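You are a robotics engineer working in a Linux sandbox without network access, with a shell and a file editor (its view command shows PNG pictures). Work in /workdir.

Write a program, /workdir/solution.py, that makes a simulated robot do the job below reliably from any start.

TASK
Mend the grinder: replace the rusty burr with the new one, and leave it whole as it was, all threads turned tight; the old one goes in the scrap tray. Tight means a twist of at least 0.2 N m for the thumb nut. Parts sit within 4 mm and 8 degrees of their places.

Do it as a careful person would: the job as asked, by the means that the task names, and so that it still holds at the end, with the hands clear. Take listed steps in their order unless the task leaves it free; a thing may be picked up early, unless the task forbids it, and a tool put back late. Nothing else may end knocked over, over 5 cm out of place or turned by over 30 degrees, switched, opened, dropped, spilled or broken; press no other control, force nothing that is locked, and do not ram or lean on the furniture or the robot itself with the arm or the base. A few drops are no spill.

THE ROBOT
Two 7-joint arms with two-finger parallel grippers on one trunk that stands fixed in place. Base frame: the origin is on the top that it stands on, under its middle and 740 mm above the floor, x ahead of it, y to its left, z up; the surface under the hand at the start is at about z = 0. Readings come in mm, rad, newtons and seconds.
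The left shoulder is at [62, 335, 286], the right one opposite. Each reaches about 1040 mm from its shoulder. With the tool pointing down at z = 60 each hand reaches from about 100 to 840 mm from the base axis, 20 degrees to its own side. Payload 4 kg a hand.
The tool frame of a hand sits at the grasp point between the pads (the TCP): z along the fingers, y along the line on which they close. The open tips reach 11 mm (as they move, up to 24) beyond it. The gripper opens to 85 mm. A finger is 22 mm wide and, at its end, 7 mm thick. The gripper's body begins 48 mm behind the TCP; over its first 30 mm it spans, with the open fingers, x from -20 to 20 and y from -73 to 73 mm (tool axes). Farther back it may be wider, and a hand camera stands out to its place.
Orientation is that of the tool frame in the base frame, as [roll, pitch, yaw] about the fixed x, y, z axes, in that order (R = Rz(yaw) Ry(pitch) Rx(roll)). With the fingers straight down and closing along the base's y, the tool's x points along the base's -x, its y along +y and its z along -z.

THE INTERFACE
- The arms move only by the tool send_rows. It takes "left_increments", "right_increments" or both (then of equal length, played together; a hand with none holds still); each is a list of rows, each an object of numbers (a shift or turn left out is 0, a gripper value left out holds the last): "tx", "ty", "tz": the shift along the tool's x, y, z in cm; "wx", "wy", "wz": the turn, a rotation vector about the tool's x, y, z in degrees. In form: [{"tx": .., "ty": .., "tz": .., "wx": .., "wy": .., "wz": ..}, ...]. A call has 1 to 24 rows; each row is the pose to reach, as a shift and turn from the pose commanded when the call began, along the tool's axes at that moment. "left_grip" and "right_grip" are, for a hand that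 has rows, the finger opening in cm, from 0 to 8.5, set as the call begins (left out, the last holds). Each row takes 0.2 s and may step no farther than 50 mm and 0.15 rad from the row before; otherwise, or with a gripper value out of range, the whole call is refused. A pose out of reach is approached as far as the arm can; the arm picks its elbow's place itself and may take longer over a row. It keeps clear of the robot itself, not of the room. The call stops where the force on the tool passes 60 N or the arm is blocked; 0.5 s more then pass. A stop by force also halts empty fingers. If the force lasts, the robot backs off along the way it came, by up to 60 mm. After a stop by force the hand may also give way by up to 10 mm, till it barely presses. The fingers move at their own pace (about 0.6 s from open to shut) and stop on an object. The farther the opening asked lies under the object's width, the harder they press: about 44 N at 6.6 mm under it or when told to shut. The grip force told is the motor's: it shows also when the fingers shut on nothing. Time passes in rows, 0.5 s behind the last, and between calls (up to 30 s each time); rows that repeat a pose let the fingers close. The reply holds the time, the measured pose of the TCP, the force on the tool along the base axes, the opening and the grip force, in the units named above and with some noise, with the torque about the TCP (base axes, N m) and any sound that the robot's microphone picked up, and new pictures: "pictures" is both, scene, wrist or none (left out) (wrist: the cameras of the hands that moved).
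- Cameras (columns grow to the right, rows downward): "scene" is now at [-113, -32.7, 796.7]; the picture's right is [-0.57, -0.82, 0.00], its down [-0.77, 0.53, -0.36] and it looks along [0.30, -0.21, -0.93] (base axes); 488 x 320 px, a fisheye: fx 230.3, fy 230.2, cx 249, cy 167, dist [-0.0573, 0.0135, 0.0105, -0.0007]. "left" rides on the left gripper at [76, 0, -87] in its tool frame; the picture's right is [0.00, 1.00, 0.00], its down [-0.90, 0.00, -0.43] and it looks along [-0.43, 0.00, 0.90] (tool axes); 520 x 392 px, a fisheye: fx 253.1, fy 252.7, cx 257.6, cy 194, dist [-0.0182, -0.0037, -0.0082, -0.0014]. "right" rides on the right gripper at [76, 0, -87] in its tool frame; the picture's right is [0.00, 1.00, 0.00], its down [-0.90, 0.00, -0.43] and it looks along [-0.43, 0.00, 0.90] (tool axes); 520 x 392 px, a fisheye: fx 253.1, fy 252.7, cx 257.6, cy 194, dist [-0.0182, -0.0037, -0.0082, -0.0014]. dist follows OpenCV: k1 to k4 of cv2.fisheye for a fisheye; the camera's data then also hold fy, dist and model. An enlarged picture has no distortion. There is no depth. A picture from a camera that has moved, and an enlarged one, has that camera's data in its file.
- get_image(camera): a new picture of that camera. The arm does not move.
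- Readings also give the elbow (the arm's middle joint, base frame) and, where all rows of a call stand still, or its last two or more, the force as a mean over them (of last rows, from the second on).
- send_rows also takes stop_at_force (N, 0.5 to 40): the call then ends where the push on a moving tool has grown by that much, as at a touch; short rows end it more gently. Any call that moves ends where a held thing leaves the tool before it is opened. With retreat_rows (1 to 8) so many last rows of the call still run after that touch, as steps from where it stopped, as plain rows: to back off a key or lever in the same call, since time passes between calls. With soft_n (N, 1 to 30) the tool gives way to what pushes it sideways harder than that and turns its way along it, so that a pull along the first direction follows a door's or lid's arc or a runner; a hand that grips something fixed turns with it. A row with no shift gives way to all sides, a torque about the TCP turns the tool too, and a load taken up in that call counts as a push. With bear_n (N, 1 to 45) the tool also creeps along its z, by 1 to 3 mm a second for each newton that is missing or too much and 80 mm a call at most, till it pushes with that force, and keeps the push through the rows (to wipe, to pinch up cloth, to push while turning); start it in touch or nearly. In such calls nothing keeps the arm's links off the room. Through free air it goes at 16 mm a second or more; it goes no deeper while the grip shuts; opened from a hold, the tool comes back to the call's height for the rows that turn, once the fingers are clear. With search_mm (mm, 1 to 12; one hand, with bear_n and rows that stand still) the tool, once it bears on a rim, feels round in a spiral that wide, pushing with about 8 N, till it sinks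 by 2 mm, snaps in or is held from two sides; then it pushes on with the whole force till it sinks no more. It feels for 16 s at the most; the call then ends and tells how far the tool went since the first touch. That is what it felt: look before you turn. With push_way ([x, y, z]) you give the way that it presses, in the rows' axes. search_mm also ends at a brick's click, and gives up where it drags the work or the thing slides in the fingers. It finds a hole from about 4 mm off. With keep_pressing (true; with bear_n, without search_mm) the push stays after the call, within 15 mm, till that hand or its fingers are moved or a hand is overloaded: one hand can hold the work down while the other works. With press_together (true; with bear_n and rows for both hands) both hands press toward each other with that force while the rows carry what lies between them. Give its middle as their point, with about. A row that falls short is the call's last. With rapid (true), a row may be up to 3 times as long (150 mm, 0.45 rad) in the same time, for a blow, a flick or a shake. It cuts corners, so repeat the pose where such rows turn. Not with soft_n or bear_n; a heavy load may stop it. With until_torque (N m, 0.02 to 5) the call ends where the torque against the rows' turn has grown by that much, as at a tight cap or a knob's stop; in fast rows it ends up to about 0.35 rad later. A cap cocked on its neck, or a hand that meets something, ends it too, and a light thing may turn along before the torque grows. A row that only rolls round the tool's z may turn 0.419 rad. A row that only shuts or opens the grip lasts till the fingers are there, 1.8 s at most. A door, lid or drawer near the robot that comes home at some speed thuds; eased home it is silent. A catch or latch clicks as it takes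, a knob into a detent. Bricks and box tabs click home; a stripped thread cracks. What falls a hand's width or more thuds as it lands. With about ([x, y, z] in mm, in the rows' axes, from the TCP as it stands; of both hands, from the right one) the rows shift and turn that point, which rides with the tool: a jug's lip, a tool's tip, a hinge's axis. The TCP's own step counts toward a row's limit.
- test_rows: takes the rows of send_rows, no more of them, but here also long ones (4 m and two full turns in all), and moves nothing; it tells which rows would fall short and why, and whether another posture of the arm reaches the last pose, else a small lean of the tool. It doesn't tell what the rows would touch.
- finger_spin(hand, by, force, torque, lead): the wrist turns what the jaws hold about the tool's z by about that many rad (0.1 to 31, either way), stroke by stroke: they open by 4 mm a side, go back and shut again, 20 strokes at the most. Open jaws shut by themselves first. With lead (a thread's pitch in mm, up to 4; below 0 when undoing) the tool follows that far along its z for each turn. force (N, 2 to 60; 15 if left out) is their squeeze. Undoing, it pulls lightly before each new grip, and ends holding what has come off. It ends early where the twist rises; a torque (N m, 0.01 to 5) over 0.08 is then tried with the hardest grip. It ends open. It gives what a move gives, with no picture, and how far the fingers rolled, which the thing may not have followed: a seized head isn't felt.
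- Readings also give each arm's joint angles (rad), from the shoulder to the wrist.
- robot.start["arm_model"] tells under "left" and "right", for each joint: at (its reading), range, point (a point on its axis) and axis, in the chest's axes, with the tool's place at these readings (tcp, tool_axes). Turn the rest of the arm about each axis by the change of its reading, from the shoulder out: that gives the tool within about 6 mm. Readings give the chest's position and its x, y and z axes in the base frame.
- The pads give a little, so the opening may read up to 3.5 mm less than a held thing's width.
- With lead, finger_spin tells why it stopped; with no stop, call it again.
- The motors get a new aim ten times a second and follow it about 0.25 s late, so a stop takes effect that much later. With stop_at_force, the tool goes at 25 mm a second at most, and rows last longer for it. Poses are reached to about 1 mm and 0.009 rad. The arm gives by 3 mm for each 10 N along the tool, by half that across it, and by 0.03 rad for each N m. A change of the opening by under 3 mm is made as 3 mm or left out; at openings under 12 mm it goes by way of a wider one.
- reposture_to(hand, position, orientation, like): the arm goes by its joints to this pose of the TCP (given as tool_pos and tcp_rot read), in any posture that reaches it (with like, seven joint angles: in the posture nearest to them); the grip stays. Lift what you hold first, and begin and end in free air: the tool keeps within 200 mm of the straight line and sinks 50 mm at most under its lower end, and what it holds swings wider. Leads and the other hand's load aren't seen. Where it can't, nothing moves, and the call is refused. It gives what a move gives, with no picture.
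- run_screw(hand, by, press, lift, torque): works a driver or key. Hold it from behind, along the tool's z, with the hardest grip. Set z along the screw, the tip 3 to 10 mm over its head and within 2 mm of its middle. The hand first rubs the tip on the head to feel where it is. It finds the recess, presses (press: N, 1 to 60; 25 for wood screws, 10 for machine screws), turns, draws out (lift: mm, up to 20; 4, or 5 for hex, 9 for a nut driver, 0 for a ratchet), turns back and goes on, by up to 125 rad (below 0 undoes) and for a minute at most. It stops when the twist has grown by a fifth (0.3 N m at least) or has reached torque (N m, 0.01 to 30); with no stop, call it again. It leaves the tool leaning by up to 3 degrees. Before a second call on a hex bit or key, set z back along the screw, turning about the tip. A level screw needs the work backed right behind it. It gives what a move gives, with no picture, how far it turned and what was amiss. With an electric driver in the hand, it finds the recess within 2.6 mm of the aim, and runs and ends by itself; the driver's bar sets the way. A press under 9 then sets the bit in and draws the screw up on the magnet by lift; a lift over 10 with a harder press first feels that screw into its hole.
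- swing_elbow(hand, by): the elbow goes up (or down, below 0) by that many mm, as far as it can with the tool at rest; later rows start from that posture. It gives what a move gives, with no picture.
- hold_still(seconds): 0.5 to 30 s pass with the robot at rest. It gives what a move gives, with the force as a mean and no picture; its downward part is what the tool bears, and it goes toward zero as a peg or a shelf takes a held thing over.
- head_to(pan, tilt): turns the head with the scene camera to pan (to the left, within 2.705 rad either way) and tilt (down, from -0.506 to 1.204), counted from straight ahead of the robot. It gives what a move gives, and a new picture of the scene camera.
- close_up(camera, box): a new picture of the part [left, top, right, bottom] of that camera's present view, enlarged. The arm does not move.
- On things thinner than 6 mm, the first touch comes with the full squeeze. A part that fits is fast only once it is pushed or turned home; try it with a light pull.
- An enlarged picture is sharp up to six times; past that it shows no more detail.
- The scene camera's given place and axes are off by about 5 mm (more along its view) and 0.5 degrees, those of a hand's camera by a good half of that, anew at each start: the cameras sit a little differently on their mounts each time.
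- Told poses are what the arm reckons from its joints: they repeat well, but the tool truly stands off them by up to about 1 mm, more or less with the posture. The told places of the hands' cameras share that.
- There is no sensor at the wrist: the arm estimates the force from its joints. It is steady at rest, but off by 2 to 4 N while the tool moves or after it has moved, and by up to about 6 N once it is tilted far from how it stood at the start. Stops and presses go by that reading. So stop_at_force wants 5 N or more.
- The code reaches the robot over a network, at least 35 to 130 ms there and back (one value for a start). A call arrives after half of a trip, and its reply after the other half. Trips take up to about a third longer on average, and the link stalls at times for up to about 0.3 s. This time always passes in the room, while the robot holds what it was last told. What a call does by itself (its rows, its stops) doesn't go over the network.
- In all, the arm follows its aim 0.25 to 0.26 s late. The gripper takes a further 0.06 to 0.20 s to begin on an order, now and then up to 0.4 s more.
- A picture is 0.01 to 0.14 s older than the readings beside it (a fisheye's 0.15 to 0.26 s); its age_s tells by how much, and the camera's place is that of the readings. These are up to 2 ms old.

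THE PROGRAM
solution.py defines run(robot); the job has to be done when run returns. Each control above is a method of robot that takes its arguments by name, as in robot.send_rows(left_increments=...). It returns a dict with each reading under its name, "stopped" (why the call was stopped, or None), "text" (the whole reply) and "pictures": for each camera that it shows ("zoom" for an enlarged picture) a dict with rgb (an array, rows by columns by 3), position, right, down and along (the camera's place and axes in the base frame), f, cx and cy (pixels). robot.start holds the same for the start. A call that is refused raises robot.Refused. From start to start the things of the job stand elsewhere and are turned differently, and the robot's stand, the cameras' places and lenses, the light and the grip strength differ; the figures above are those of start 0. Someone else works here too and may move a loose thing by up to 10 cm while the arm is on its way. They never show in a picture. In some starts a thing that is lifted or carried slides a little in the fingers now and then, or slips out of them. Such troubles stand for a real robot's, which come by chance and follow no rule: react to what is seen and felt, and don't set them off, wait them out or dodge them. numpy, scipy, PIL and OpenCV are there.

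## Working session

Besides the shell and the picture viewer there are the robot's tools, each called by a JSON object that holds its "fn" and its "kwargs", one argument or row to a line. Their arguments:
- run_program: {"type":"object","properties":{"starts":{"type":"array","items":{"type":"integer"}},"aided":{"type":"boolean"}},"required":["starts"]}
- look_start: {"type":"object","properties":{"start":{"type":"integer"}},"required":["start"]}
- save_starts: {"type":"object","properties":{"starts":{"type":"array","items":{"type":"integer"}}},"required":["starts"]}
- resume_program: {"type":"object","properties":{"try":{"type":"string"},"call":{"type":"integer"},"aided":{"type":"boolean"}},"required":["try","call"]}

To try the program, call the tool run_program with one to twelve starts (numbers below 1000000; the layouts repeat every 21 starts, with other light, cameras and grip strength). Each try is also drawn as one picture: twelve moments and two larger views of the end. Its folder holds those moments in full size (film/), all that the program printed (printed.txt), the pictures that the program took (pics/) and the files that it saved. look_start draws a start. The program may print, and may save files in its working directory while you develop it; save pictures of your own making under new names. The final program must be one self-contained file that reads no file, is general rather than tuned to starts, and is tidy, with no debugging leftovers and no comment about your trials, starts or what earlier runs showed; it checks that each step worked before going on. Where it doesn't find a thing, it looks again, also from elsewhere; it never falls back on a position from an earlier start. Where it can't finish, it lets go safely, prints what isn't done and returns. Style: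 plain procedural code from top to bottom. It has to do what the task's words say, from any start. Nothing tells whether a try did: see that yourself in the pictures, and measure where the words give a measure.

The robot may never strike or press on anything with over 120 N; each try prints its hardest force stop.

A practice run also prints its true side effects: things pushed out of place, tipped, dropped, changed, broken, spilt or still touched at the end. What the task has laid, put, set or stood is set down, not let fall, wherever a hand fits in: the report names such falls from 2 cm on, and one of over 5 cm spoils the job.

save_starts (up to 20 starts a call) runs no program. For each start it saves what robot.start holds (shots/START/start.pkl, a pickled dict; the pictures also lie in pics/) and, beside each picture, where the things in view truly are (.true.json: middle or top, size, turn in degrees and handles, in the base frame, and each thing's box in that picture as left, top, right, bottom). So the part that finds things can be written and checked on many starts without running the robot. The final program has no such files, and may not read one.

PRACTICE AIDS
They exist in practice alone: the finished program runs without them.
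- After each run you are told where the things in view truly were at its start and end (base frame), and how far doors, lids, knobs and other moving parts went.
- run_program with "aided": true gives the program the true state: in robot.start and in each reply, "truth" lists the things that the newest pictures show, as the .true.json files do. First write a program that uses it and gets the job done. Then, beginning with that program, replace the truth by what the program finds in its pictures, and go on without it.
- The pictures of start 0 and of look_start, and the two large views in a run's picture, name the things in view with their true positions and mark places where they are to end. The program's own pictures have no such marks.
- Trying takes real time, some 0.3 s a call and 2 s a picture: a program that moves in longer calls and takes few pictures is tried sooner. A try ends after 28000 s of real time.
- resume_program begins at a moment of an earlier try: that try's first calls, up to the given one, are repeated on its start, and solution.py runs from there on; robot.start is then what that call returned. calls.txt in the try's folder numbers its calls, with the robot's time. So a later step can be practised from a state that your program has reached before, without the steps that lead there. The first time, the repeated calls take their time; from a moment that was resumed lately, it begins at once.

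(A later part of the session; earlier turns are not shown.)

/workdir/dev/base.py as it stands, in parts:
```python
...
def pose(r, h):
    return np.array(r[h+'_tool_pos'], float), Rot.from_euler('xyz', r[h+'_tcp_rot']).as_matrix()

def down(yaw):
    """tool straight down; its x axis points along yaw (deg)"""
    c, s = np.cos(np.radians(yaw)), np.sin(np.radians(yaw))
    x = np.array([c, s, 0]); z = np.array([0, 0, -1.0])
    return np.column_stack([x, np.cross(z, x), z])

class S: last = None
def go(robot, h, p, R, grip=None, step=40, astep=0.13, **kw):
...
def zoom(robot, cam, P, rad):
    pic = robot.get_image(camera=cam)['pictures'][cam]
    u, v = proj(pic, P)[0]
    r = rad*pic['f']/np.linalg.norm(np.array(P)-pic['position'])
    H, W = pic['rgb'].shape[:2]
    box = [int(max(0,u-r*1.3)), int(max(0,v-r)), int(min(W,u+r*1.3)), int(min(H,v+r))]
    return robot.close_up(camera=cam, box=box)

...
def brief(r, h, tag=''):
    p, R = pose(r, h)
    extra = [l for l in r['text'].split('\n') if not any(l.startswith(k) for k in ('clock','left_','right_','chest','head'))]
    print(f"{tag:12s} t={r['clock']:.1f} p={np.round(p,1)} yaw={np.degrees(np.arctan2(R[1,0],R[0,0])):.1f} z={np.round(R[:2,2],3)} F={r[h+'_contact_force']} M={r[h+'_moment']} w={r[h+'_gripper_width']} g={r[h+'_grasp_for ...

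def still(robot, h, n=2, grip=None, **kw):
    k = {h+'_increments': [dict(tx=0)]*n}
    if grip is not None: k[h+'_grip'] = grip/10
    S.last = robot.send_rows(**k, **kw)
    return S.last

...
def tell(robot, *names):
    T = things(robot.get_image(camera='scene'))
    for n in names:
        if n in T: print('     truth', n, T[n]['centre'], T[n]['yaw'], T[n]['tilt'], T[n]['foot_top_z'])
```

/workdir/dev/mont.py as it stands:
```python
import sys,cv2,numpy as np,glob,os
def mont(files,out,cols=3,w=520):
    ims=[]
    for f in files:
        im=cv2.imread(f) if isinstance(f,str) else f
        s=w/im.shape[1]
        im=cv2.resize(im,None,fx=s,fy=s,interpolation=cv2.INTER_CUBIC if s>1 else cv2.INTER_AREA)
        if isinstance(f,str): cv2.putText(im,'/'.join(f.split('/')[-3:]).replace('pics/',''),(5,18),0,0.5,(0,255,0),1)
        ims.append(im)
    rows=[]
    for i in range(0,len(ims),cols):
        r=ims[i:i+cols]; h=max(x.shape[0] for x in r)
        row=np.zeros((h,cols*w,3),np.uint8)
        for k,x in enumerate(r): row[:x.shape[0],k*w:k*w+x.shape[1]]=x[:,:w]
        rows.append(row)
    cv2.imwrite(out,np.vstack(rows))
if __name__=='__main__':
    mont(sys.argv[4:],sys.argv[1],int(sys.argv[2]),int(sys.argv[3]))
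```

{"fn": "run_program", "kwargs": {
  "starts": [0],
  "aided": true
}}

```text
start 0: the program ran to its end; ended at 297 s after 50 calls; force stops 0; side effects: none; picture: runs/005_start0/film.png
truly, at the start (base frame, mm): coffee grinder middle [257.0, 125.0, 88.0], turned -97.0 degrees; new burr middle [398.0, 189.0, 24.0], turned 90.0 degrees; bridge bar middle [260.0, 124.0, 148.0], turned -97.0 degrees; grinder crank middle [255.0, 83.0, 174.0], turned -97.0 degrees; thumb nut middle [260.0, 124.0, 173.0], turned -97.0 degrees; rusty burr middle [260.0, 124.0, 118.0], turned -97.0 degrees; scrap top [319.0, -162.0, 4.0], turned -68.0 degrees; leaflet middle [572.0, -44.0, 133.0], turned -82.0 degrees; scrap tray middle [319.0, -162.0, 13.0], turned -68.0 degrees
truly, at the end (base frame, mm): coffee grinder middle [257.0, 125.0, 88.0], turned -98.0 degrees; new burr middle [398.0, 189.0, 24.0], turned 90.0 degrees; bridge bar middle [260.0, 124.0, 148.0], turned -97.0 degrees; grinder crank middle [255.0, 83.0, 174.0], turned -97.0 degrees; thumb nut middle [260.0, 124.0, 179.0], turned -94.0 degrees; rusty burr middle [260.0, 124.0, 118.0], turned -97.0 degrees; scrap top [319.0, -162.0, 4.0], turned -68.0 degrees; scrap tray middle [319.0, -162.0, 13.0], turned -68.0 degrees; leaflet middle [572.0, -44.0, 133.0], turned -82.0 degrees
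ffee grinder [257.0, 125.0, 88.0] -97.0 0 [0.0, 176.0]
     truth grinder crank [255.0, 83.0, 174.0] -97.0 0 [153.0, 194.0]
spin         t=111.7 p=[259.6 124.2 191.7] yaw=82.2 z=[ 0.004 -0.02 ] F=[-1.1, -0.6, -0.4] M=[0.09, -0.17, -0.07] w=38.9 g=0.0 j7=-1.983 stop=None | ['fingers rolled: -6.283', 'strokes: 4']
     truth thumb nut [260.0, 124.0, 175.0] -98.0 0 [164.0, 187.0]
     truth coffee grinder [257.0, 125.0, 88.0] -98.0 0 [0.0, 176.0]
     truth grinder crank [255.0, 83.0, 174.0] -97.0 0 [153.0, 194.0]
spin         t=157.8 p=[259.6 125.1 192.8] yaw=82.2 z=[ 0.012 -0.025] F=[1.3, -2.0, -1.2] M=[0.34, 0.19, -0.06] w=38.9 g=0.0 j7=-1.979 stop=None | ['fingers rolled: -6.283', 'strokes: 4']
     truth thumb nut [260.0, 124.0, 176.0] -98.0 0 [165.0, 188.0]
     truth coffee grinder [257.0, 125.0, 88.0] -98.0 0 [0.0, 176.0]
     truth grinder crank [255.0, 83.0, 174.0] -97.0 0 [153.0, 194.0]
spin         t=202.6 p=[259.5 125.4 194.1] yaw=80.9 z=[ 0.022 -0.018] F=[1.1, 0.1, -1.7] M=[-0.05, 0.13, -0.01] w=38.9 g=0.0 j7=-2.009 stop=None | ['fingers rolled: -6.283', 'strokes: 4']
     truth thumb nut [260.0, 124.0, 177.0] -98.0 0 [166.0, 189.0]
     truth coffee grinder [257.0, 125.0, 88.0] -97.0 0 [0.0, 176.0]
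     truth grinder crank [255.0, 83.0, 174.0] -97.0 0 [153.0, 194.0]
spin         t=258.0 p=[259.  124.5 194.2] yaw=80.3 z=[ 0.03  -0.017] F=[0.0, -1.7, -1.3] M=[0.25, -0.18, 0.02] w=38.9 g=0.0 j7=-1.211 stop=None | ['fingers rolled: -6.283', 'strokes: 4']
     truth thumb nut [260.0, 124.0, 178.0] -97.0 0 [167.0, 190.0]
     truth coffee grinder [257.0, 125.0, 88.0] -98.0 0 [0.0, 176.0]
     truth grinder crank [255.0, 83.0, 174.0] -97.0 0 [153.0, 194.0]
spin         t=295.5 p=[259.7 125.9 194.5] yaw=80.5 z=[ 0.021 -0.013] F=[-0.8, -2.6, -0.4] M=[0.33, -0.29, -0.04] w=38.9 g=0.0 j7=-2.025 stop=None | ['fingers rolled: -6.283', 'strokes: 3']
     truth thumb nut [260.0, 124.0, 179.0] -94.0 0 [168.0, 191.0]
     truth coffee grinder [257.0, 125.0, 88.0] -98.0 0 [0.0, 176.0]
     truth grinder crank [255.0, 83.0, 174.0] -97.0 0 [153.0, 194.0]
lift         t=296.6 p=[260.2 126.  235. ] yaw=80.5 z=[ 0.023 -0.014] F=[1.9, -0.7, -2.2] M=[0.0, 0.24, -0.08] w=38.9 g=0.0 j7=-2.196 stop=None | ["left joints allow a turn about the tool's z of: [5.236, -0.873]"]
     truth thumb nut [260.0, 124.0, 179.0] -94.0 0 [168.0, 191.0]
     truth coffee grinder [257.0, 125.0, 88.0] -98.0 0 [0.0, 176.0]
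     truth grinder crank [255.0, 83.0, 174.0] -97.0 0 [153.0, 194.0]
```

```bash
cd /workdir; head -12 runs/005_start0/printed.txt; F=(runs/005_start0/pics/*zoom.png); python3 dev/mont.py pics/a.png 3 400 ${F[@]:0:3} ${F[@]:6:3}
```

```text
a            t=5.1 p=[259.  123.7 329.5] yaw=120.0 z=[0. 0.] F=[2.3, -2.1, -0.6] M=[0.3, 0.27, -0.1] w=85.1 g=0.0 j7=-2.939 stop=None | ["left joints allow a turn about the tool's z of: [6.283, 0.0]"]
above        t=13.1 p=[260.1 124.1 259.9] yaw=83.1 z=[-0.003  0.002] F=[0.0, -0.1, -0.2] M=[-0.02, -0.12, 0.06] w=45.2 g=0.1 j7=-2.239 stop=None | ["left joints allow a turn about the tool's z of: [5.236, -0.698]"]
down         t=20.7 p=[259.7 122.8 188.6] yaw=83.1 z=[ 0.002 -0.   ] F=[0.4, 0.1, -1.1] M=[-0.14, 0.0, -0.01] w=45.2 g=0.1 j7=-2.122 stop=None | ["left joints allow a turn about the tool's z of: [5.236, -2.443]"]
spin         t=70.6 p=[259.9 124.3 189.7] yaw=82.4 z=[-0.003 -0.01 ] F=[1.1, -0.7, -1.8] M=[0.07, 0.17, -0.05] w=38.9 g=0.1 j7=-1.974 stop=None | ['fingers rolled: -6.283', 'strokes: 5']
     truth thumb nut [260.0, 124.0, 174.0] -97.0 0 [163.0, 186.0]
     truth coffee grinder [257.0, 125.0, 88.0] -97.0 0 [0.0, 176.0]
     truth grinder crank [255.0, 83.0, 174.0] -97.0 0 [153.0, 194.0]
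spin         t=111.7 p=[259.6 124.2 191.7] yaw=82.2 z=[ 0.004 -0.02 ] F=[-1.1, -0.6, -0.4] M=[0.09, -0.17, -0.07] w=38.9 g=0.0 j7=-1.983 stop=None | ['fingers rolled: -6.283', 'strokes: 4']
     truth thumb nut [260.0, 124.0, 175.0] -98.0 0 [164.0, 187.0]
     truth coffee grinder [257.0, 125.0, 88.0] -98.0 0 [0.0, 176.0]
     truth grinder crank [255.0, 83.0, 174.0] -97.0 0 [153.0, 194.0]
spin         t=157.8 p=[259.6 125.1 192.8] yaw=82.2 z=[ 0.012 -0.025] F=[1.3, -2.0, -1.2] M=[0.34, 0.19, -0.06] w=38.9 g=0.0 j7=-1.979 stop=None | ['fingers rolled: -6.283', 'strokes: 4']
```

View /workdir/pics/a.png

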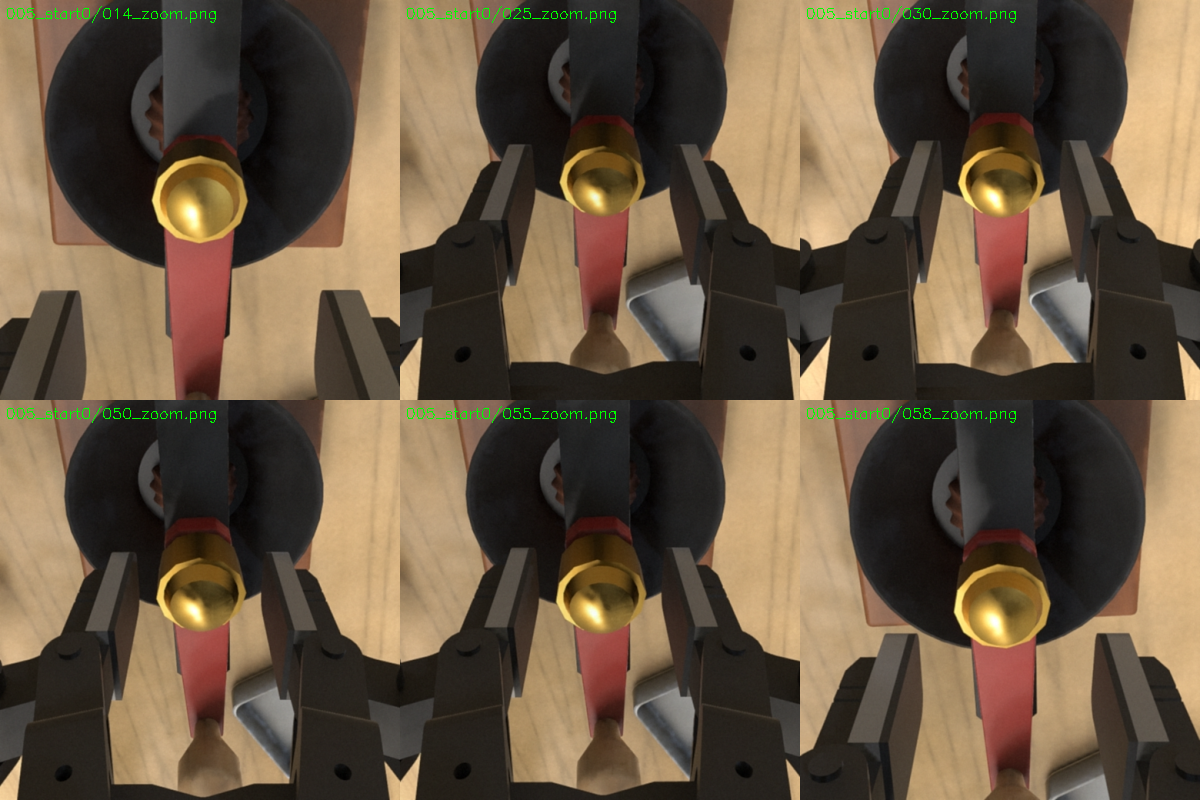

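```bash
cd /workdir; tail -12 runs/005_start0/calls.txt; cat dev/base.py > solution.py; cat >> solution.py <<'EOF'
def run(robot):
    S.last = robot.start
    h = 'left'
    c = np.array([260.,124]); yaw = -97
    def b(r, tag):
        brief(r, h, tag); print('            ', r['left_joint angles'], r['left_elbow'])
    b(go(robot, h, [*c, 235], down(yaw+180)), 'go')
    for i in range(3): b(still(robot, h), 'still')
    S.last = robot.hold_still(seconds=2); b(S.last, 'hold')
    b(go(robot, h, [*c, 195], down(yaw+180)), 'go')
    for i in range(3): b(still(robot, h), 'still')
    S.last = robot.hold_still(seconds=2); b(S.last, 'hold')
    for i in range(3): 
        b(go(robot, h, [*c, 195], down(yaw+180)), 'go')
        S.last = robot.hold_still(seconds=1); b(S.last, 'hold')
    for i in range(8):
        S.last = r = robot.finger_spin(hand=h, by=-6.28, force=30, lead=-1.0)
        brief(r, h, 'spin')
        tell(robot, 'thumb nut')
        if r[h+'_gripper_width'] < 28: break
    p, R = pose(S.last, h)
    brief(go(robot, h, p+[0,0,40], R), h, 'lift')
    zoom(robot, h, [*c,195], 40)
    tell(robot, 'thumb nut', 'coffee grinder', 'grinder crank')
EOF
```

```text
39 258.0 s finger_spin
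40 258.1 s get_image
41 258.2 s get_image
42 258.3 s close_up
43 295.5 s finger_spin
44 295.6 s get_image
45 295.7 s get_image
46 295.8 s close_up
47 296.6 s send_rows
48 296.7 s get_image
49 296.8 s close_up
50 296.9 s get_image
```

{"fn": "resume_program", "kwargs": {
  "try": "005_start0",
  "call": 50,
  "aided": true
}}

```text
start 0: the program ran to its end; ended at 407 s after 24 calls; force stops 0; side effects: cm nut is still touched; picture: runs/006_start0/film.png
truly, at the start (base frame, mm): coffee grinder middle [257.0, 125.0, 88.0], turned -97.0 degrees; new burr middle [398.0, 189.0, 24.0], turned 90.0 degrees; bridge bar middle [260.0, 124.0, 148.0], turned -97.0 degrees; grinder crank middle [255.0, 83.0, 174.0], turned -97.0 degrees; thumb nut middle [260.0, 124.0, 173.0], turned -97.0 degrees; rusty burr middle [260.0, 124.0, 118.0], turned -97.0 degrees; scrap top [319.0, -162.0, 4.0], turned -68.0 degrees; leaflet middle [572.0, -44.0, 133.0], turned -82.0 degrees; scrap tray middle [319.0, -162.0, 13.0], turned -68.0 degrees
truly, at the end (base frame, mm): coffee grinder middle [257.0, 125.0, 88.0], turned -98.0 degrees; new burr middle [398.0, 189.0, 24.0], turned 90.0 degrees; bridge bar middle [260.0, 124.0, 148.0], turned -97.0 degrees; grinder crank middle [255.0, 83.0, 174.0], turned -97.0 degrees; thumb nut middle [261.0, 125.0, 225.0], turned -93.0 degrees; rusty burr middle [260.0, 124.0, 118.0], turned -98.0 degrees; scrap top [319.0, -162.0, 4.0], turned -68.0 degrees; scrap tray middle [319.0, -162.0, 13.0], turned -68.0 degrees; leaflet middle [572.0, -44.0, 133.0], turned -82.0 degrees
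.019 stop=None | ["left joints allow a turn about the tool's z of: [5.236, -2.443]"]
             [1.716, 0.143, 1.045, 2.18, -0.168, 0.895, -2.019] [59.0, 264.1, 702.1]
hold         t=312.1 p=[260.2 123.6 194.9] yaw=83.2 z=[-0.004 -0.007] F=[0.0, -1.3, 0.0] M=[0.11, -0.02, -0.13] w=38.9 g=0.1 j7=-2.019 stop=None | []
             [1.716, 0.143, 1.045, 2.18, -0.168, 0.895, -2.019] [59.0, 264.1, 702.1]
go           t=312.9 p=[260.  123.6 195. ] yaw=83.2 z=[0.002 0.002] F=[-1.9, 0.6, -0.2] M=[-0.16, -0.36, -0.14] w=38.9 g=0.0 j7=-2.033 stop=None | ["left joints allow a turn about the tool's z of: [5.236, -2.443]"]
             [1.724, 0.145, 1.045, 2.178, -0.159, 0.897, -2.033] [58.1, 263.0, 701.0]
hold         t=314.4 p=[260.1 123.7 194.9] yaw=83.2 z=[0.002 0.002] F=[-2.0, 0.7, -0.2] M=[-0.18, -0.35, -0.14] w=38.9 g=0.0 j7=-2.033 stop=None | []
             [1.723, 0.145, 1.045, 2.178, -0.159, 0.897, -2.033] [58.1, 263.0, 701.0]
go           t=315.2 p=[259.1 124.4 194.8] yaw=82.7 z=[0.002 0.002] F=[0.7, -0.2, -0.3] M=[0.06, 0.0, -0.05] w=38.9 g=0.1 j7=-2.032 stop=None | ["left joints allow a turn about the tool's z of: [5.236, -2.443]"]
             [1.726, 0.141, 1.045, 2.182, -0.154, 0.895, -2.032] [59.1, 264.9, 702.1]
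hold         t=316.8 p=[259.2 124.4 194.8] yaw=82.7 z=[0.002 0.002] F=[0.8, -0.3, -0.3] M=[0.06, 0.01, -0.05] w=38.9 g=0.1 j7=-2.032 stop=None | []
             [1.724, 0.141, 1.045, 2.18, -0.154, 0.895, -2.032] [59.1, 264.9, 702.1]
spin         t=363.2 p=[259.8 124.7 196.2] yaw=82.9 z=[ 0.001 -0.004] F=[0.5, -2.1, 0.1] M=[0.35, -0.03, -0.04] w=38.9 g=0.1 j7=-1.991 stop=None | ['fingers rolled: -6.283', 'strokes: 4']
     truth thumb nut [260.0, 124.0, 179.0] -94.0 0 [168.0, 191.0]
spin         t=405.3 p=[260.5 125.2 201.5] yaw=81.6 z=[ 0.002 -0.012] F=[0.9, -1.0, -2.2] M=[0.21, -0.07, -0.12] w=25.6 g=44.1 j7=-2.012 stop=it has come off its thread and is still held | ['fingers rolled: -6.283', 'strokes: 4', 'stopped: it has come off its thread and is still held']
     truth thumb nut [261.0, 124.0, 184.0] -93.0 0 [173.0, 196.0]
lift         t=406.4 p=[260.  125.2 242.7] yaw=81.5 z=[ 0.002 -0.012] F=[-0.3, -2.2, -3.0] M=[0.4, -0.09, -0.13] w=25.6 g=43.3 j7=-2.187 stop=None | ["left joints allow a turn about the tool's z of: [5.236, -0.873]"]
     truth thumb nut [261.0, 125.0, 225.0] -93.0 0 [213.0, 237.0]
     truth coffee grinder [257.0, 125.0, 88.0] -98.0 0 [0.0, 176.0]
     truth grinder crank [255.0, 83.0, 174.0] -97.0 0 [153.0, 194.0]
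```

```bash
cd /workdir; head -28 runs/006_start0/printed.txt | cut -c1-150; ls runs/006_start0/pics
```

```text
go           t=297.7 p=[259.4 123.9 234.7] yaw=83.2 z=[0.002 0.002] F=[-1.0, -1.6, -0.3] M=[0.2, -0.12, -0.07] w=38.9 g=0.1 j7=-2.19 stop=None | ["lef
             [1.806, 0.033, 1.054, 2.096, -0.03, 1.03, -2.19] [64.2, 309.0, 706.0]
still        t=298.7 p=[259.1 123.8 234.7] yaw=83.2 z=[0.002 0.002] F=[-1.1, -1.5, -0.2] M=[0.2, -0.13, -0.08] w=38.9 g=0.1 j7=-2.192 stop=None | ["le
             [1.808, 0.031, 1.052, 2.096, -0.03, 1.03, -2.192] [63.9, 310.1, 706.1]
still        t=299.7 p=[259.1 123.8 234.7] yaw=83.2 z=[0.002 0.002] F=[-1.2, -1.6, -0.2] M=[0.19, -0.14, -0.07] w=38.9 g=0.1 j7=-2.192 stop=None | ["l
             [1.808, 0.031, 1.052, 2.096, -0.03, 1.03, -2.192] [63.9, 310.1, 706.1]
still        t=300.7 p=[259.1 123.8 234.7] yaw=83.2 z=[0.002 0.002] F=[-1.1, -1.5, -0.3] M=[0.17, -0.13, -0.06] w=38.9 g=0.1 j7=-2.192 stop=None | ["l
             [1.808, 0.031, 1.052, 2.096, -0.03, 1.03, -2.192] [63.9, 310.1, 706.1]
hold         t=303.3 p=[259.1 123.8 234.7] yaw=83.2 z=[0.002 0.002] F=[-1.1, -1.5, -0.2] M=[0.18, -0.14, -0.07] w=38.9 g=0.1 j7=-2.192 stop=None | []
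             [1.808, 0.031, 1.052, 2.096, -0.03, 1.03, -2.192] [63.9, 310.1, 706.1]
go           t=304.1 p=[260.6 124.  195.1] yaw=82.7 z=[-0.     0.002] F=[1.4, -1.5, 0.6] M=[0.11, 0.21, -0.1] w=38.9 g=0.0 j7=-2.023 stop=None | ["lef
             [1.719, 0.147, 1.045, 2.176, -0.159, 0.899, -2.023] [58.9, 262.8, 700.9]
still        t=305.1 p=[260.7 124.4 195. ] yaw=82.7 z=[0.002 0.002] F=[1.3, -0.5, 0.4] M=[-0.03, 0.15, -0.12] w=38.9 g=0.0 j7=-2.023 stop=None | ["lef
             [1.721, 0.143, 1.045, 2.178, -0.157, 0.897, -2.023] [58.8, 264.1, 701.0]
still        t=306.1 p=[260.7 124.4 194.9] yaw=82.7 z=[0.002 0.002] F=[1.3, -0.6, 0.4] M=[-0.03, 0.16, -0.13] w=38.9 g=0.1 j7=-2.023 stop=None | ["lef
             [1.721, 0.145, 1.045, 2.178, -0.157, 0.897, -2.023] [58.8, 264.1, 701.0]
still        t=307.1 p=[260.7 124.4 194.9] yaw=82.7 z=[0.002 0.002] F=[1.3, -0.5, 0.4] M=[-0.02, 0.16, -0.12] w=38.9 g=0.1 j7=-2.023 stop=None | ["lef
             [1.721, 0.145, 1.045, 2.178, -0.157, 0.897, -2.023] [58.8, 264.1, 701.0]
hold         t=309.7 p=[260.7 124.4 194.9] yaw=82.7 z=[0.002 0.002] F=[1.2, -0.6, 0.4] M=[-0.03, 0.15, -0.11] w=38.9 g=0.1 j7=-2.023 stop=None | []
             [1.721, 0.145, 1.045, 2.178, -0.157, 0.897, -2.023] [58.8, 264.1, 701.0]
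go           t=310.5 p=[260.2 123.7 194.9] yaw=83.2 z=[-0.004 -0.005] F=[-0.1, -1.4, 0.1] M=[0.1, -0.05, -0.13] w=38.9 g=0.1 j7=-2.019 stop=None | ["l
             [1.716, 0.143, 1.045, 2.18, -0.168, 0.895, -2.019] [59.0, 264.1, 702.1]
hold         t=312.1 p=[260.2 123.6 194.9] yaw=83.2 z=[-0.004 -0.007] F=[0.0, -1.3, 0.0] M=[0.11, -0.02, -0.13] w=38.9 g=0.1 j7=-2.019 stop=None | []
             [1.716, 0.143, 1.045, 2.18, -0.168, 0.895, -2.019] [59.0, 264.1, 702.1]
go           t=312.9 p=[260.  123.6 195. ] yaw=83.2 z=[0.002 0.002] F=[-1.9, 0.6, -0.2] M=[-0.16, -0.36, -0.14] w=38.9 g=0.0 j7=-2.033 stop=None | ["l
             [1.724, 0.145, 1.045, 2.178, -0.159, 0.897, -2.033] [58.1, 263.0, 701.0]
hold         t=314.4 p=[260.1 123.7 194.9] yaw=83.2 z=[0.002 0.002] F=[-2.0, 0.7, -0.2] M=[-0.18, -0.35, -0.14] w=38.9 g=0.0 j7=-2.033 stop=None | []
             [1.723, 0.145, 1.045, 2.178, -0.159, 0.897, -2.033] [58.1, 263.0, 701.0]
060_scene.json
060_scene.png
080_scene.json
080_scene.png
083_scene.json
083_scene.png
085_left.json
085_left.png
086_zoom.json
086_zoom.png
087_scene.json
087_scene.png
```

```bash
cd /workdir; tail -5 runs/006_start0/calls.txt; cat dev/base.py > solution.py; cat >> solution.py <<'EOF'
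def run(robot):
    S.last = robot.start
    h = 'left'
    c = np.array([260.,124]); yaw = -97
    u = np.array([np.cos(np.radians(yaw)), np.sin(np.radians(yaw))])
    R = down(yaw+180)
    def b(r, tag): brief(r, h, tag)
    b(go(robot, h, [*c, 222], R), 'low'); zoom(robot, h, [*c,185], 25)
    b(go(robot, h, [*c, 260], R), 'up')
    def put(xy, z, w, name):
        b(go(robot, h, [*xy, 280], R), 'over')
        b(go(robot, h, [*xy, z+8], R), 'near')
        b(go(robot, h, [*xy, z-5], R, step=2, stop_at_force=6), 'touch')
        b(still(robot, h, 3, grip=w), 'open')
        b(go(robot, h, [*xy, 100], R), 'up'); zoom(robot, h, [*xy, 10], 70)
        b(go(robot, h, [*xy, 280], R), 'up')
        tell(robot, name)
    put([400, 300], 27, 45, 'thumb nut')
    b(go(robot, h, [*c, 230], R), 'look'); zoom(robot, h, [*c,165], 20)
    g = c+u*36
    b(go(robot, h, [*g, 230], R), 'over')
    b(go(robot, h, [*g, 178.5], R, step=15), 'down'); zoom(robot, h, [*c,165], 45)
    b(still(robot, h, 4, grip=0), 'shut'); zoom(robot, h, [*c,165], 45)
    b(go(robot, h, [*g, 215], R, step=3), 'lift'); zoom(robot, h, [*c,175], 45)
    tell(robot, 'grinder crank', 'bridge bar', 'coffee grinder')
    b(go(robot, h, [*g, 280], R), 'lift')
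    put([450, 300], 25, 45, 'grinder crank')
    b(go(robot, h, [*c, 230], R), 'look'); zoom(robot, h, [*c,165], 20); zoom(robot, h, [*c,150], 70)
    b(go(robot, h, [*c, 166], R, step=15), 'down'); zoom(robot, h, [*c,150], 60)
    b(still(robot, h, 4, grip=0), 'shut'); zoom(robot, h, [*c,150], 60)
    b(go(robot, h, [*c, 215], R, step=3), 'lift'); zoom(robot, h, [*c,175], 60)
    tell(robot, 'grinder crank', 'bridge bar', 'coffee grinder')
    b(go(robot, h, [*c, 280], R), 'lift')
    put([510, 300], 25, 45, 'bridge bar')
    b(go(robot, h, [*c, 230], R), 'look'); zoom(robot, h, [*c,165], 20); zoom(robot, h, [*c,150], 70)
    b(go(robot, h, [*c, 149], R, step=15), 'down'); zoom(robot, h, [*c,150], 45)
    b(still(robot, h, 4, grip=0), 'shut'); zoom(robot, h, [*c,150], 45)
    b(go(robot, h, [*c, 200], R, step=3), 'lift')
    b(go(robot, h, [*c, 245], R, step=3), 'lift'); zoom(robot, h, [*c,200], 45)
    tell(robot, 'rusty burr', 'coffee grinder')
    b(go(robot, h, [*c, 280], R), 'lift')
    put([319, -162], 57, 40, 'rusty burr')
    b(go(robot, h, [*c, 230], R), 'look'); zoom(robot, h, [*c,165], 20); zoom(robot, h, [*c,150], 70)
    b(go(robot, h, [*c, 300], down(150)), 'a')
    b(go(robot, h, [380, 124, 215], down(150)@Rot.from_euler('y', 45, degrees=True).as_matrix()), 'side')
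    zoom(robot, h, [*c,165], 25); zoom(robot, h, [*c,135], 70); zoom(robot, h, [*(c+56*u),145], 25)
EOF
```

```text
70 405.4 s get_image
71 406.4 s send_rows
72 406.5 s get_image
73 406.6 s close_up
74 406.7 s get_image
```

{"fn": "resume_program", "kwargs": {
  "try": "006_start0",
  "call": 74,
  "aided": true
}}

```text
start 0: the program ran to its end; ended at 500 s after 101 calls; force stops 0; side effects: none; picture: runs/007_start0/film.png
truly, at the start (base frame, mm): coffee grinder middle [257.0, 125.0, 88.0], turned -97.0 degrees; new burr middle [398.0, 189.0, 24.0], turned 90.0 degrees; bridge bar middle [260.0, 124.0, 148.0], turned -97.0 degrees; grinder crank middle [255.0, 83.0, 174.0], turned -97.0 degrees; thumb nut middle [260.0, 124.0, 173.0], turned -97.0 degrees; rusty burr middle [260.0, 124.0, 118.0], turned -97.0 degrees; scrap top [319.0, -162.0, 4.0], turned -68.0 degrees; leaflet middle [572.0, -44.0, 133.0], turned -82.0 degrees; scrap tray middle [319.0, -162.0, 13.0], turned -68.0 degrees
truly, at the end (base frame, mm): coffee grinder middle [257.0, 125.0, 88.0], turned -98.0 degrees; new burr middle [398.0, 189.0, 24.0], turned 90.0 degrees; bridge bar middle [510.0, 300.0, 5.0], turned -97.0 degrees; grinder crank middle [450.0, 295.0, 21.0], turned -97.0 degrees; thumb nut middle [400.0, 299.0, 12.0], turned -91.0 degrees; rusty burr middle [320.0, -162.0, 28.0], turned -97.0 degrees; scrap top [319.0, -162.0, 4.0], turned -68.0 degrees; leaflet middle [572.0, -44.0, 133.0], turned -82.0 degrees; scrap tray middle [319.0, -162.0, 13.0], turned -68.0 degrees
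z=[-0.002  0.   ] F=[1.9, -3.4, -1.8] M=[0.5, 0.23, -0.11] w=22.0 g=43.9 j7=-1.958 stop=None | ["left joints allow a turn about the tool's z of: [5.061, -2.269]"]
over         t=483.6 p=[ 319.6 -161.6  278.9] yaw=82.9 z=[-0.003  0.002] F=[1.4, -1.0, -0.8] M=[0.08, 0.29, 0.04] w=22.0 g=44.0 j7=-2.11 stop=None | ["left joints allow a turn about the tool's z of: [5.76, -1.047]"]
near         t=485.6 p=[ 319.6 -161.5   64.4] yaw=83.3 z=[ 0.003 -0.002] F=[-1.3, -1.0, 0.1] M=[0.16, -0.24, 0.06] w=22.0 g=44.2 j7=-1.944 stop=None | ["left joints allow a turn about the tool's z of: [6.283, -1.222]"]
touch        t=487.5 p=[ 319.4 -162.1   59.6] yaw=83.3 z=[ 0.003 -0.002] F=[-0.6, -0.9, 0.6] M=[0.19, -0.06, 0.01] w=22.0 g=43.8 j7=-1.943 stop=stopped in row 7 (left hand): the force on the tool changed by as much as was asked; the commanded pose now lies on the row's line, as far along as the tool got | ["left joints allow a turn about the tool's z of: [6.283, -1.222]", "stopped in row 7 (left hand): the force on the tool changed by as much as was asked; the commanded pose now lies on the row's line, as far along as the tool got"]
open         t=489.1 p=[ 319.4 -162.1   59.6] yaw=83.3 z=[ 0.003 -0.002] F=[-0.6, -1.2, 0.4] M=[0.15, -0.11, 0.04] w=40.0 g=0.1 j7=-1.943 stop=None | ["left joints allow a turn about the tool's z of: [6.283, -1.222]"]
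up           t=490.1 p=[ 319.3 -162.2  100.1] yaw=82.8 z=[-0.005  0.005] F=[0.3, -1.2, -0.8] M=[0.05, 0.03, -0.12] w=40.0 g=0.0 j7=-1.974 stop=None | ["left joints allow a turn about the tool's z of: [6.283, -1.222]"]
up           t=492.0 p=[ 318.2 -162.1  280.5] yaw=82.8 z=[-0.001 -0.002] F=[0.2, -0.3, -3.1] M=[0.05, -0.13, -0.17] w=40.0 g=0.1 j7=-2.119 stop=None | ["left joints allow a turn about the tool's z of: [5.76, -1.047]"]
     truth rusty burr [320.0, -162.0, 28.0] -97.0 0 [4.0, 52.0]
look         t=494.3 p=[259.2 124.5 228.6] yaw=83.3 z=[ 0.001 -0.003] F=[0.6, -2.3, -0.8] M=[0.35, -0.08, 0.05] w=40.0 g=0.0 j7=-2.046 stop=None | ["left joints allow a turn about the tool's z of: [5.236, -2.269]"]
a            t=497.1 p=[260.3 123.5 301.3] yaw=150.0 z=[0.005 0.005] F=[1.7, -1.5, -1.5] M=[0.28, 0.15, -0.03] w=40.0 g=0.0 j7=-2.744 stop=None | ["left joints allow a turn about the tool's z of: [6.283, -1.047]"]
side         t=499.2 p=[380.3 123.9 213.2] yaw=149.7 z=[-0.618  0.351] F=[0.3, -3.9, -2.8] M=[0.54, 0.12, -0.36] w=40.0 g=0.1 j7=-2.616 stop=None | ["left joints allow a turn about the tool's z of: [6.283, -0.349]"]
```

```bash
cd /workdir; D=$(ls -d runs/* | tail -1); echo $D; sed 's/| \["left joints.*//' $D/printed.txt | cut -c1-190; ls $D/pics/*zoom.png | wc -l; F=($D/pics/*zoom.png); python3 dev/mont.py pics/a.png 4 390 ${F[@]:0:12};  python3 dev/mont.py pics/b.png 4 390 ${F[@]:12:12}
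```

```text
runs/007_start0
low          t=407.5 p=[259.4 123.8 221.4] yaw=83.1 z=[ 0. -0.] F=[-0.2, 0.2, -0.1] M=[-0.1, -0.11, 0.05] w=25.6 g=44.0 j7=-2.129 stop=None 
up           t=408.5 p=[259.5 123.8 259.9] yaw=83.1 z=[ 0. -0.] F=[-0.2, 0.0, -3.0] M=[0.06, -0.14, -0.12] w=25.6 g=44.1 j7=-2.264 stop=None 
over         t=410.6 p=[400.8 300.5 280.2] yaw=83.1 z=[ 0. -0.] F=[0.6, -2.1, -2.6] M=[0.21, -0.14, -0.07] w=25.6 g=43.9 j7=-1.227 stop=None 
near         t=412.6 p=[400.  300.3  34.7] yaw=82.7 z=[ 0.001 -0.002] F=[-0.7, -1.2, -0.3] M=[0.28, -0.21, -0.03] w=25.6 g=43.9 j7=-0.618 stop=None 
touch        t=414.3 p=[400.5 299.5  29. ] yaw=82.9 z=[ 0.001 -0.002] F=[-0.8, -1.2, 0.8] M=[0.19, -0.09, 0.05] w=25.6 g=43.9 j7=-0.606 stop=stopped in row 6 (left hand): the force on the to
open         t=415.7 p=[400.5 299.5  28.9] yaw=82.9 z=[ 0.001 -0.002] F=[-0.3, -1.4, 0.5] M=[0.19, -0.08, 0.05] w=44.8 g=0.0 j7=-0.606 stop=None 
up           t=416.7 p=[399.4 299.5 100.4] yaw=82.9 z=[0.001 0.002] F=[1.6, -1.1, -2.8] M=[0.11, 0.11, -0.11] w=44.8 g=0.1 j7=-0.831 stop=None 
up           t=418.6 p=[400.4 299.4 279.8] yaw=82.9 z=[0.001 0.002] F=[-0.6, -2.0, -3.1] M=[0.3, -0.16, -0.09] w=44.8 g=0.0 j7=-1.246 stop=None 
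     truth thumb nut [401.0, 299.0, 12.0] -91.0 0 [0.0, 23.0]
look         t=420.6 p=[260.6 123.6 229.7] yaw=83.3 z=[-0.004  0.003] F=[-0.5, -2.5, 0.8] M=[0.29, -0.12, -0.1] w=44.8 g=0.0 j7=-2.147 stop=None 
over         t=421.6 p=[255.6  88.3 230.7] yaw=82.8 z=[-0.003  0.002] F=[-0.1, -1.7, -1.0] M=[0.29, 0.01, -0.08] w=44.8 g=0.0 j7=-2.117 stop=None 
down         t=423.0 p=[256.2  88.2 178.3] yaw=82.8 z=[ 0.001 -0.003] F=[0.3, -2.0, 2.2] M=[0.36, 0.03, 0.01] w=44.8 g=0.0 j7=-1.96 stop=None 
shut         t=425.0 p=[255.9  88.3 178.5] yaw=83.3 z=[ 0.001 -0.005] F=[-0.6, -0.4, 0.1] M=[0.13, 0.02, 0.08] w=20.0 g=43.3 j7=-1.967 stop=None 
lift         t=428.4 p=[255.9  87.9 215.2] yaw=82.8 z=[ 0.001 -0.006] F=[0.2, 0.5, -4.5] M=[-0.1, -0.07, -0.09] w=20.0 g=43.9 j7=-2.082 stop=None 
     truth grinder crank [256.0, 82.0, 210.0] -97.0 0 [189.0, 231.0]
     truth bridge bar [260.0, 124.0, 148.0] -97.0 0 [143.0, 153.0]
     truth coffee grinder [257.0, 125.0, 88.0] -98.0 0 [0.0, 176.0]
lift         t=429.9 p=[256.   88.1 280.5] yaw=83.1 z=[-0.     0.009] F=[0.4, -1.3, -4.3] M=[0.23, -0.07, -0.03] w=20.0 g=43.4 j7=-2.264 stop=None 
over         t=432.1 p=[449.7 299.9 278.3] yaw=83.0 z=[0.002 0.002] F=[-1.3, -3.3, -2.0] M=[0.38, -0.36, -0.04] w=20.0 g=43.3 j7=-1.127 stop=None 
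near         t=434.9 p=[450.9 298.3  34.6] yaw=83.0 z=[ 0.005 -0.003] F=[0.0, -0.3, -0.4] M=[0.03, 0.04, -0.01] w=20.0 g=44.1 j7=-0.693 stop=None 
touch        t=437.0 p=[450.6 299.5  25.8] yaw=82.9 z=[-0.002 -0.003] F=[-0.3, -2.0, 1.3] M=[0.41, -0.06, 0.2] w=20.0 g=43.6 j7=-0.675 stop=stopped in row 8 (left hand): the force on the too
open         t=439.4 p=[449.3 299.3  25.8] yaw=82.9 z=[-0.002 -0.003] F=[0.4, -1.0, -0.1] M=[0.22, -0.05, 0.12] w=44.8 g=0.0 j7=-0.674 stop=None 
up           t=440.4 p=[450.6 300.3  99.6] yaw=82.9 z=[-0.002  0.   ] F=[0.8, -2.1, -2.8] M=[0.36, 0.03, -0.07] w=44.8 g=0.1 j7=-0.838 stop=None 
up           t=442.4 p=[449.5 299.7 279.8] yaw=83.0 z=[-0.002  0.   ] F=[-0.9, -0.8, -3.7] M=[0.07, -0.22, -0.05] w=44.8 g=0.0 j7=-1.134 stop=None 
     truth grinder crank [450.0, 295.0, 21.0] -97.0 0 [0.0, 41.0]
look         t=444.7 p=[259.8 123.8 229.7] yaw=83.0 z=[0.001 0.002] F=[-0.6, -1.1, 0.6] M=[0.25, 0.01, -0.08] w=44.8 g=0.0 j7=-2.147 stop=None 
down         t=446.7 p=[260.9 124.5 165.5] yaw=83.0 z=[-0.001  0.002] F=[-1.1, -1.3, 2.6] M=[0.21, -0.24, 0.03] w=44.8 g=0.0 j7=-1.838 stop=None 
shut         t=448.7 p=[260.4 124.5 165.5] yaw=83.0 z=[-0.001  0.002] F=[-1.4, -2.1, -0.1] M=[0.23, -0.13, 0.02] w=22.0 g=43.9 j7=-1.84 stop=None 
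lift         t=452.9 p=[260.5 123.7 215.2] yaw=82.9 z=[-0.002  0.   ] F=[0.5, -1.8, -3.8] M=[0.25, 0.03, -0.09] w=22.0 g=43.9 j7=-2.063 stop=None 
     truth grinder crank [450.0, 295.0, 21.0] -97.0 0 [0.0, 41.0]
     truth bridge bar [261.0, 124.0, 198.0] -97.0 0 [193.0, 203.0]
     truth coffee grinder [257.0, 125.0, 88.0] -98.0 0 [0.0, 176.0]
lift         t=454.2 p=[259.9 124.1 281. ] yaw=83.0 z=[ 0.001 -0.003] F=[-0.8, -1.8, -4.9] M=[0.32, -0.23, -0.1] w=22.0 g=44.0 j7=-2.36 stop=None 
over         t=456.9 p=[510.1 301.  279.6] yaw=83.0 z=[ 0.004 -0.   ] F=[0.5, -2.5, -5.3] M=[0.34, 0.02, -0.09] w=22.0 g=43.7 j7=-1.063 stop=None 
near         t=458.9 p=[509.3 299.5  32.5] yaw=83.1 z=[0.001 0.002] F=[0.7, -2.6, -2.7] M=[0.26, 0.13, 0.05] w=22.0 g=44.2 j7=-0.75 stop=None 
touch        t=460.7 p=[510.1 299.5  27.1] yaw=83.0 z=[ 0.001 -0.   ] F=[1.1, -0.3, 0.5] M=[-0.05, 0.0, 0.05] w=22.0 g=44.2 j7=-0.744 stop=stopped in row 6 (left hand): the force on the tool
open         t=462.2 p=[510.  299.4  27.1] yaw=83.0 z=[ 0.001 -0.   ] F=[1.2, -0.4, 0.4] M=[-0.02, 0.05, 0.05] w=44.8 g=0.2 j7=-0.744 stop=None 
up           t=463.2 p=[509.3 300.8 100.4] yaw=83.1 z=[ 0.004 -0.   ] F=[0.7, -1.3, -2.3] M=[0.18, 0.02, -0.02] w=44.8 g=0.0 j7=-0.852 stop=None 
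up           t=465.1 p=[511.6 300.2 279.4] yaw=83.0 z=[-0.006 -0.001] F=[-0.3, -1.7, -1.1] M=[0.14, -0.12, -0.05] w=44.8 g=0.1 j7=-1.052 stop=None 
     truth bridge bar [510.0, 300.0, 5.0] -97.0 0 [0.0, 10.0]
look         t=467.4 p=[259.4 124.4 229.8] yaw=83.0 z=[-0.003  0.002] F=[0.5, -0.7, -0.9] M=[0.3, 0.06, -0.04] w=44.8 g=0.1 j7=-2.014 stop=None 
down         t=469.6 p=[260.6 124.  149.2] yaw=82.9 z=[ 0.002 -0.   ] F=[0.9, -2.2, 1.0] M=[0.27, 0.04, 0.03] w=44.8 g=0.1 j7=-1.686 stop=None 
shut         t=471.6 p=[260.4 123.9 149.4] yaw=82.9 z=[ 0.002 -0.   ] F=[0.1, -1.9, 0.3] M=[0.26, -0.09, 0.03] w=22.0 g=44.4 j7=-1.688 stop=None 
lift         t=475.9 p=[259.9 123.7 199.7] yaw=82.9 z=[ 0.001 -0.002] F=[0.3, -0.2, -2.6] M=[0.15, -0.09, -0.06] w=22.0 g=44.2 j7=-1.894 stop=None 
lift         t=479.6 p=[260.4 123.9 245.1] yaw=82.9 z=[ 0.002 -0.   ] F=[0.9, -1.4, -3.5] M=[0.21, 0.06, -0.11] w=22.0 g=44.0 j7=-2.089 stop=None 
     truth rusty burr [261.0, 124.0, 213.0] -98.0 0 [189.0, 237.0]
     truth coffee grinder [257.0, 125.0, 88.0] -98.0 0 [0.0, 176.0]
lift         t=481.0 p=[260.  123.5 280.7] yaw=82.9 z=[-0.002  0.   ] F=[1.9, -3.4, -1.8] M=[0.5, 0.23, -0.11] w=22.0 g=43.9 j7=-1.958 stop=None 
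over         t=483.6 p=[ 319.6 -161.6  278.9] yaw=82.9 z=[-0.003  0.002] F=[1.4, -1.0, -0.8] M=[0.08, 0.29, 0.04] w=22.0 g=44.0 j7=-2.11 stop=None 
near         t=485.6 p=[ 319.6 -161.5   64.4] yaw=83.3 z=[ 0.003 -0.002] F=[-1.3, -1.0, 0.1] M=[0.16, -0.24, 0.06] w=22.0 g=44.2 j7=-1.944 stop=None 
touch        t=487.5 p=[ 319.4 -162.1   59.6] yaw=83.3 z=[ 0.003 -0.002] F=[-0.6, -0.9, 0.6] M=[0.19, -0.06, 0.01] w=22.0 g=43.8 j7=-1.943 stop=stopped in row 7 (left hand): the force on the
open         t=489.1 p=[ 319.4 -162.1   59.6] yaw=83.3 z=[ 0.003 -0.002] F=[-0.6, -1.2, 0.4] M=[0.15, -0.11, 0.04] w=40.0 g=0.1 j7=-1.943 stop=None 
up           t=490.1 p=[ 319.3 -162.2  100.1] yaw=82.8 z=[-0.005  0.005] F=[0.3, -1.2, -0.8] M=[0.05, 0.03, -0.12] w=40.0 g=0.0 j7=-1.974 stop=None 
up           t=492.0 p=[ 318.2 -162.1  280.5] yaw=82.8 z=[-0.001 -0.002] F=[0.2, -0.3, -3.1] M=[0.05, -0.13, -0.17] w=40.0 g=0.1 j7=-2.119 stop=None 
     truth rusty burr [320.0, -162.0, 28.0] -97.0 0 [4.0, 52.0]
look         t=494.3 p=[259.2 124.5 228.6] yaw=83.3 z=[ 0.001 -0.003] F=[0.6, -2.3, -0.8] M=[0.35, -0.08, 0.05] w=40.0 g=0.0 j7=-2.046 stop=None 
a            t=497.1 p=[260.3 123.5 301.3] yaw=150.0 z=[0.005 0.005] F=[1.7, -1.5, -1.5] M=[0.28, 0.15, -0.03] w=40.0 g=0.0 j7=-2.744 stop=None 
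side         t=499.2 p=[380.3 123.9 213.2] yaw=149.7 z=[-0.618  0.351] F=[0.3, -3.9, -2.8] M=[0.54, 0.12, -0.36] w=40.0 g=0.1 j7=-2.616 stop=None 
24
```

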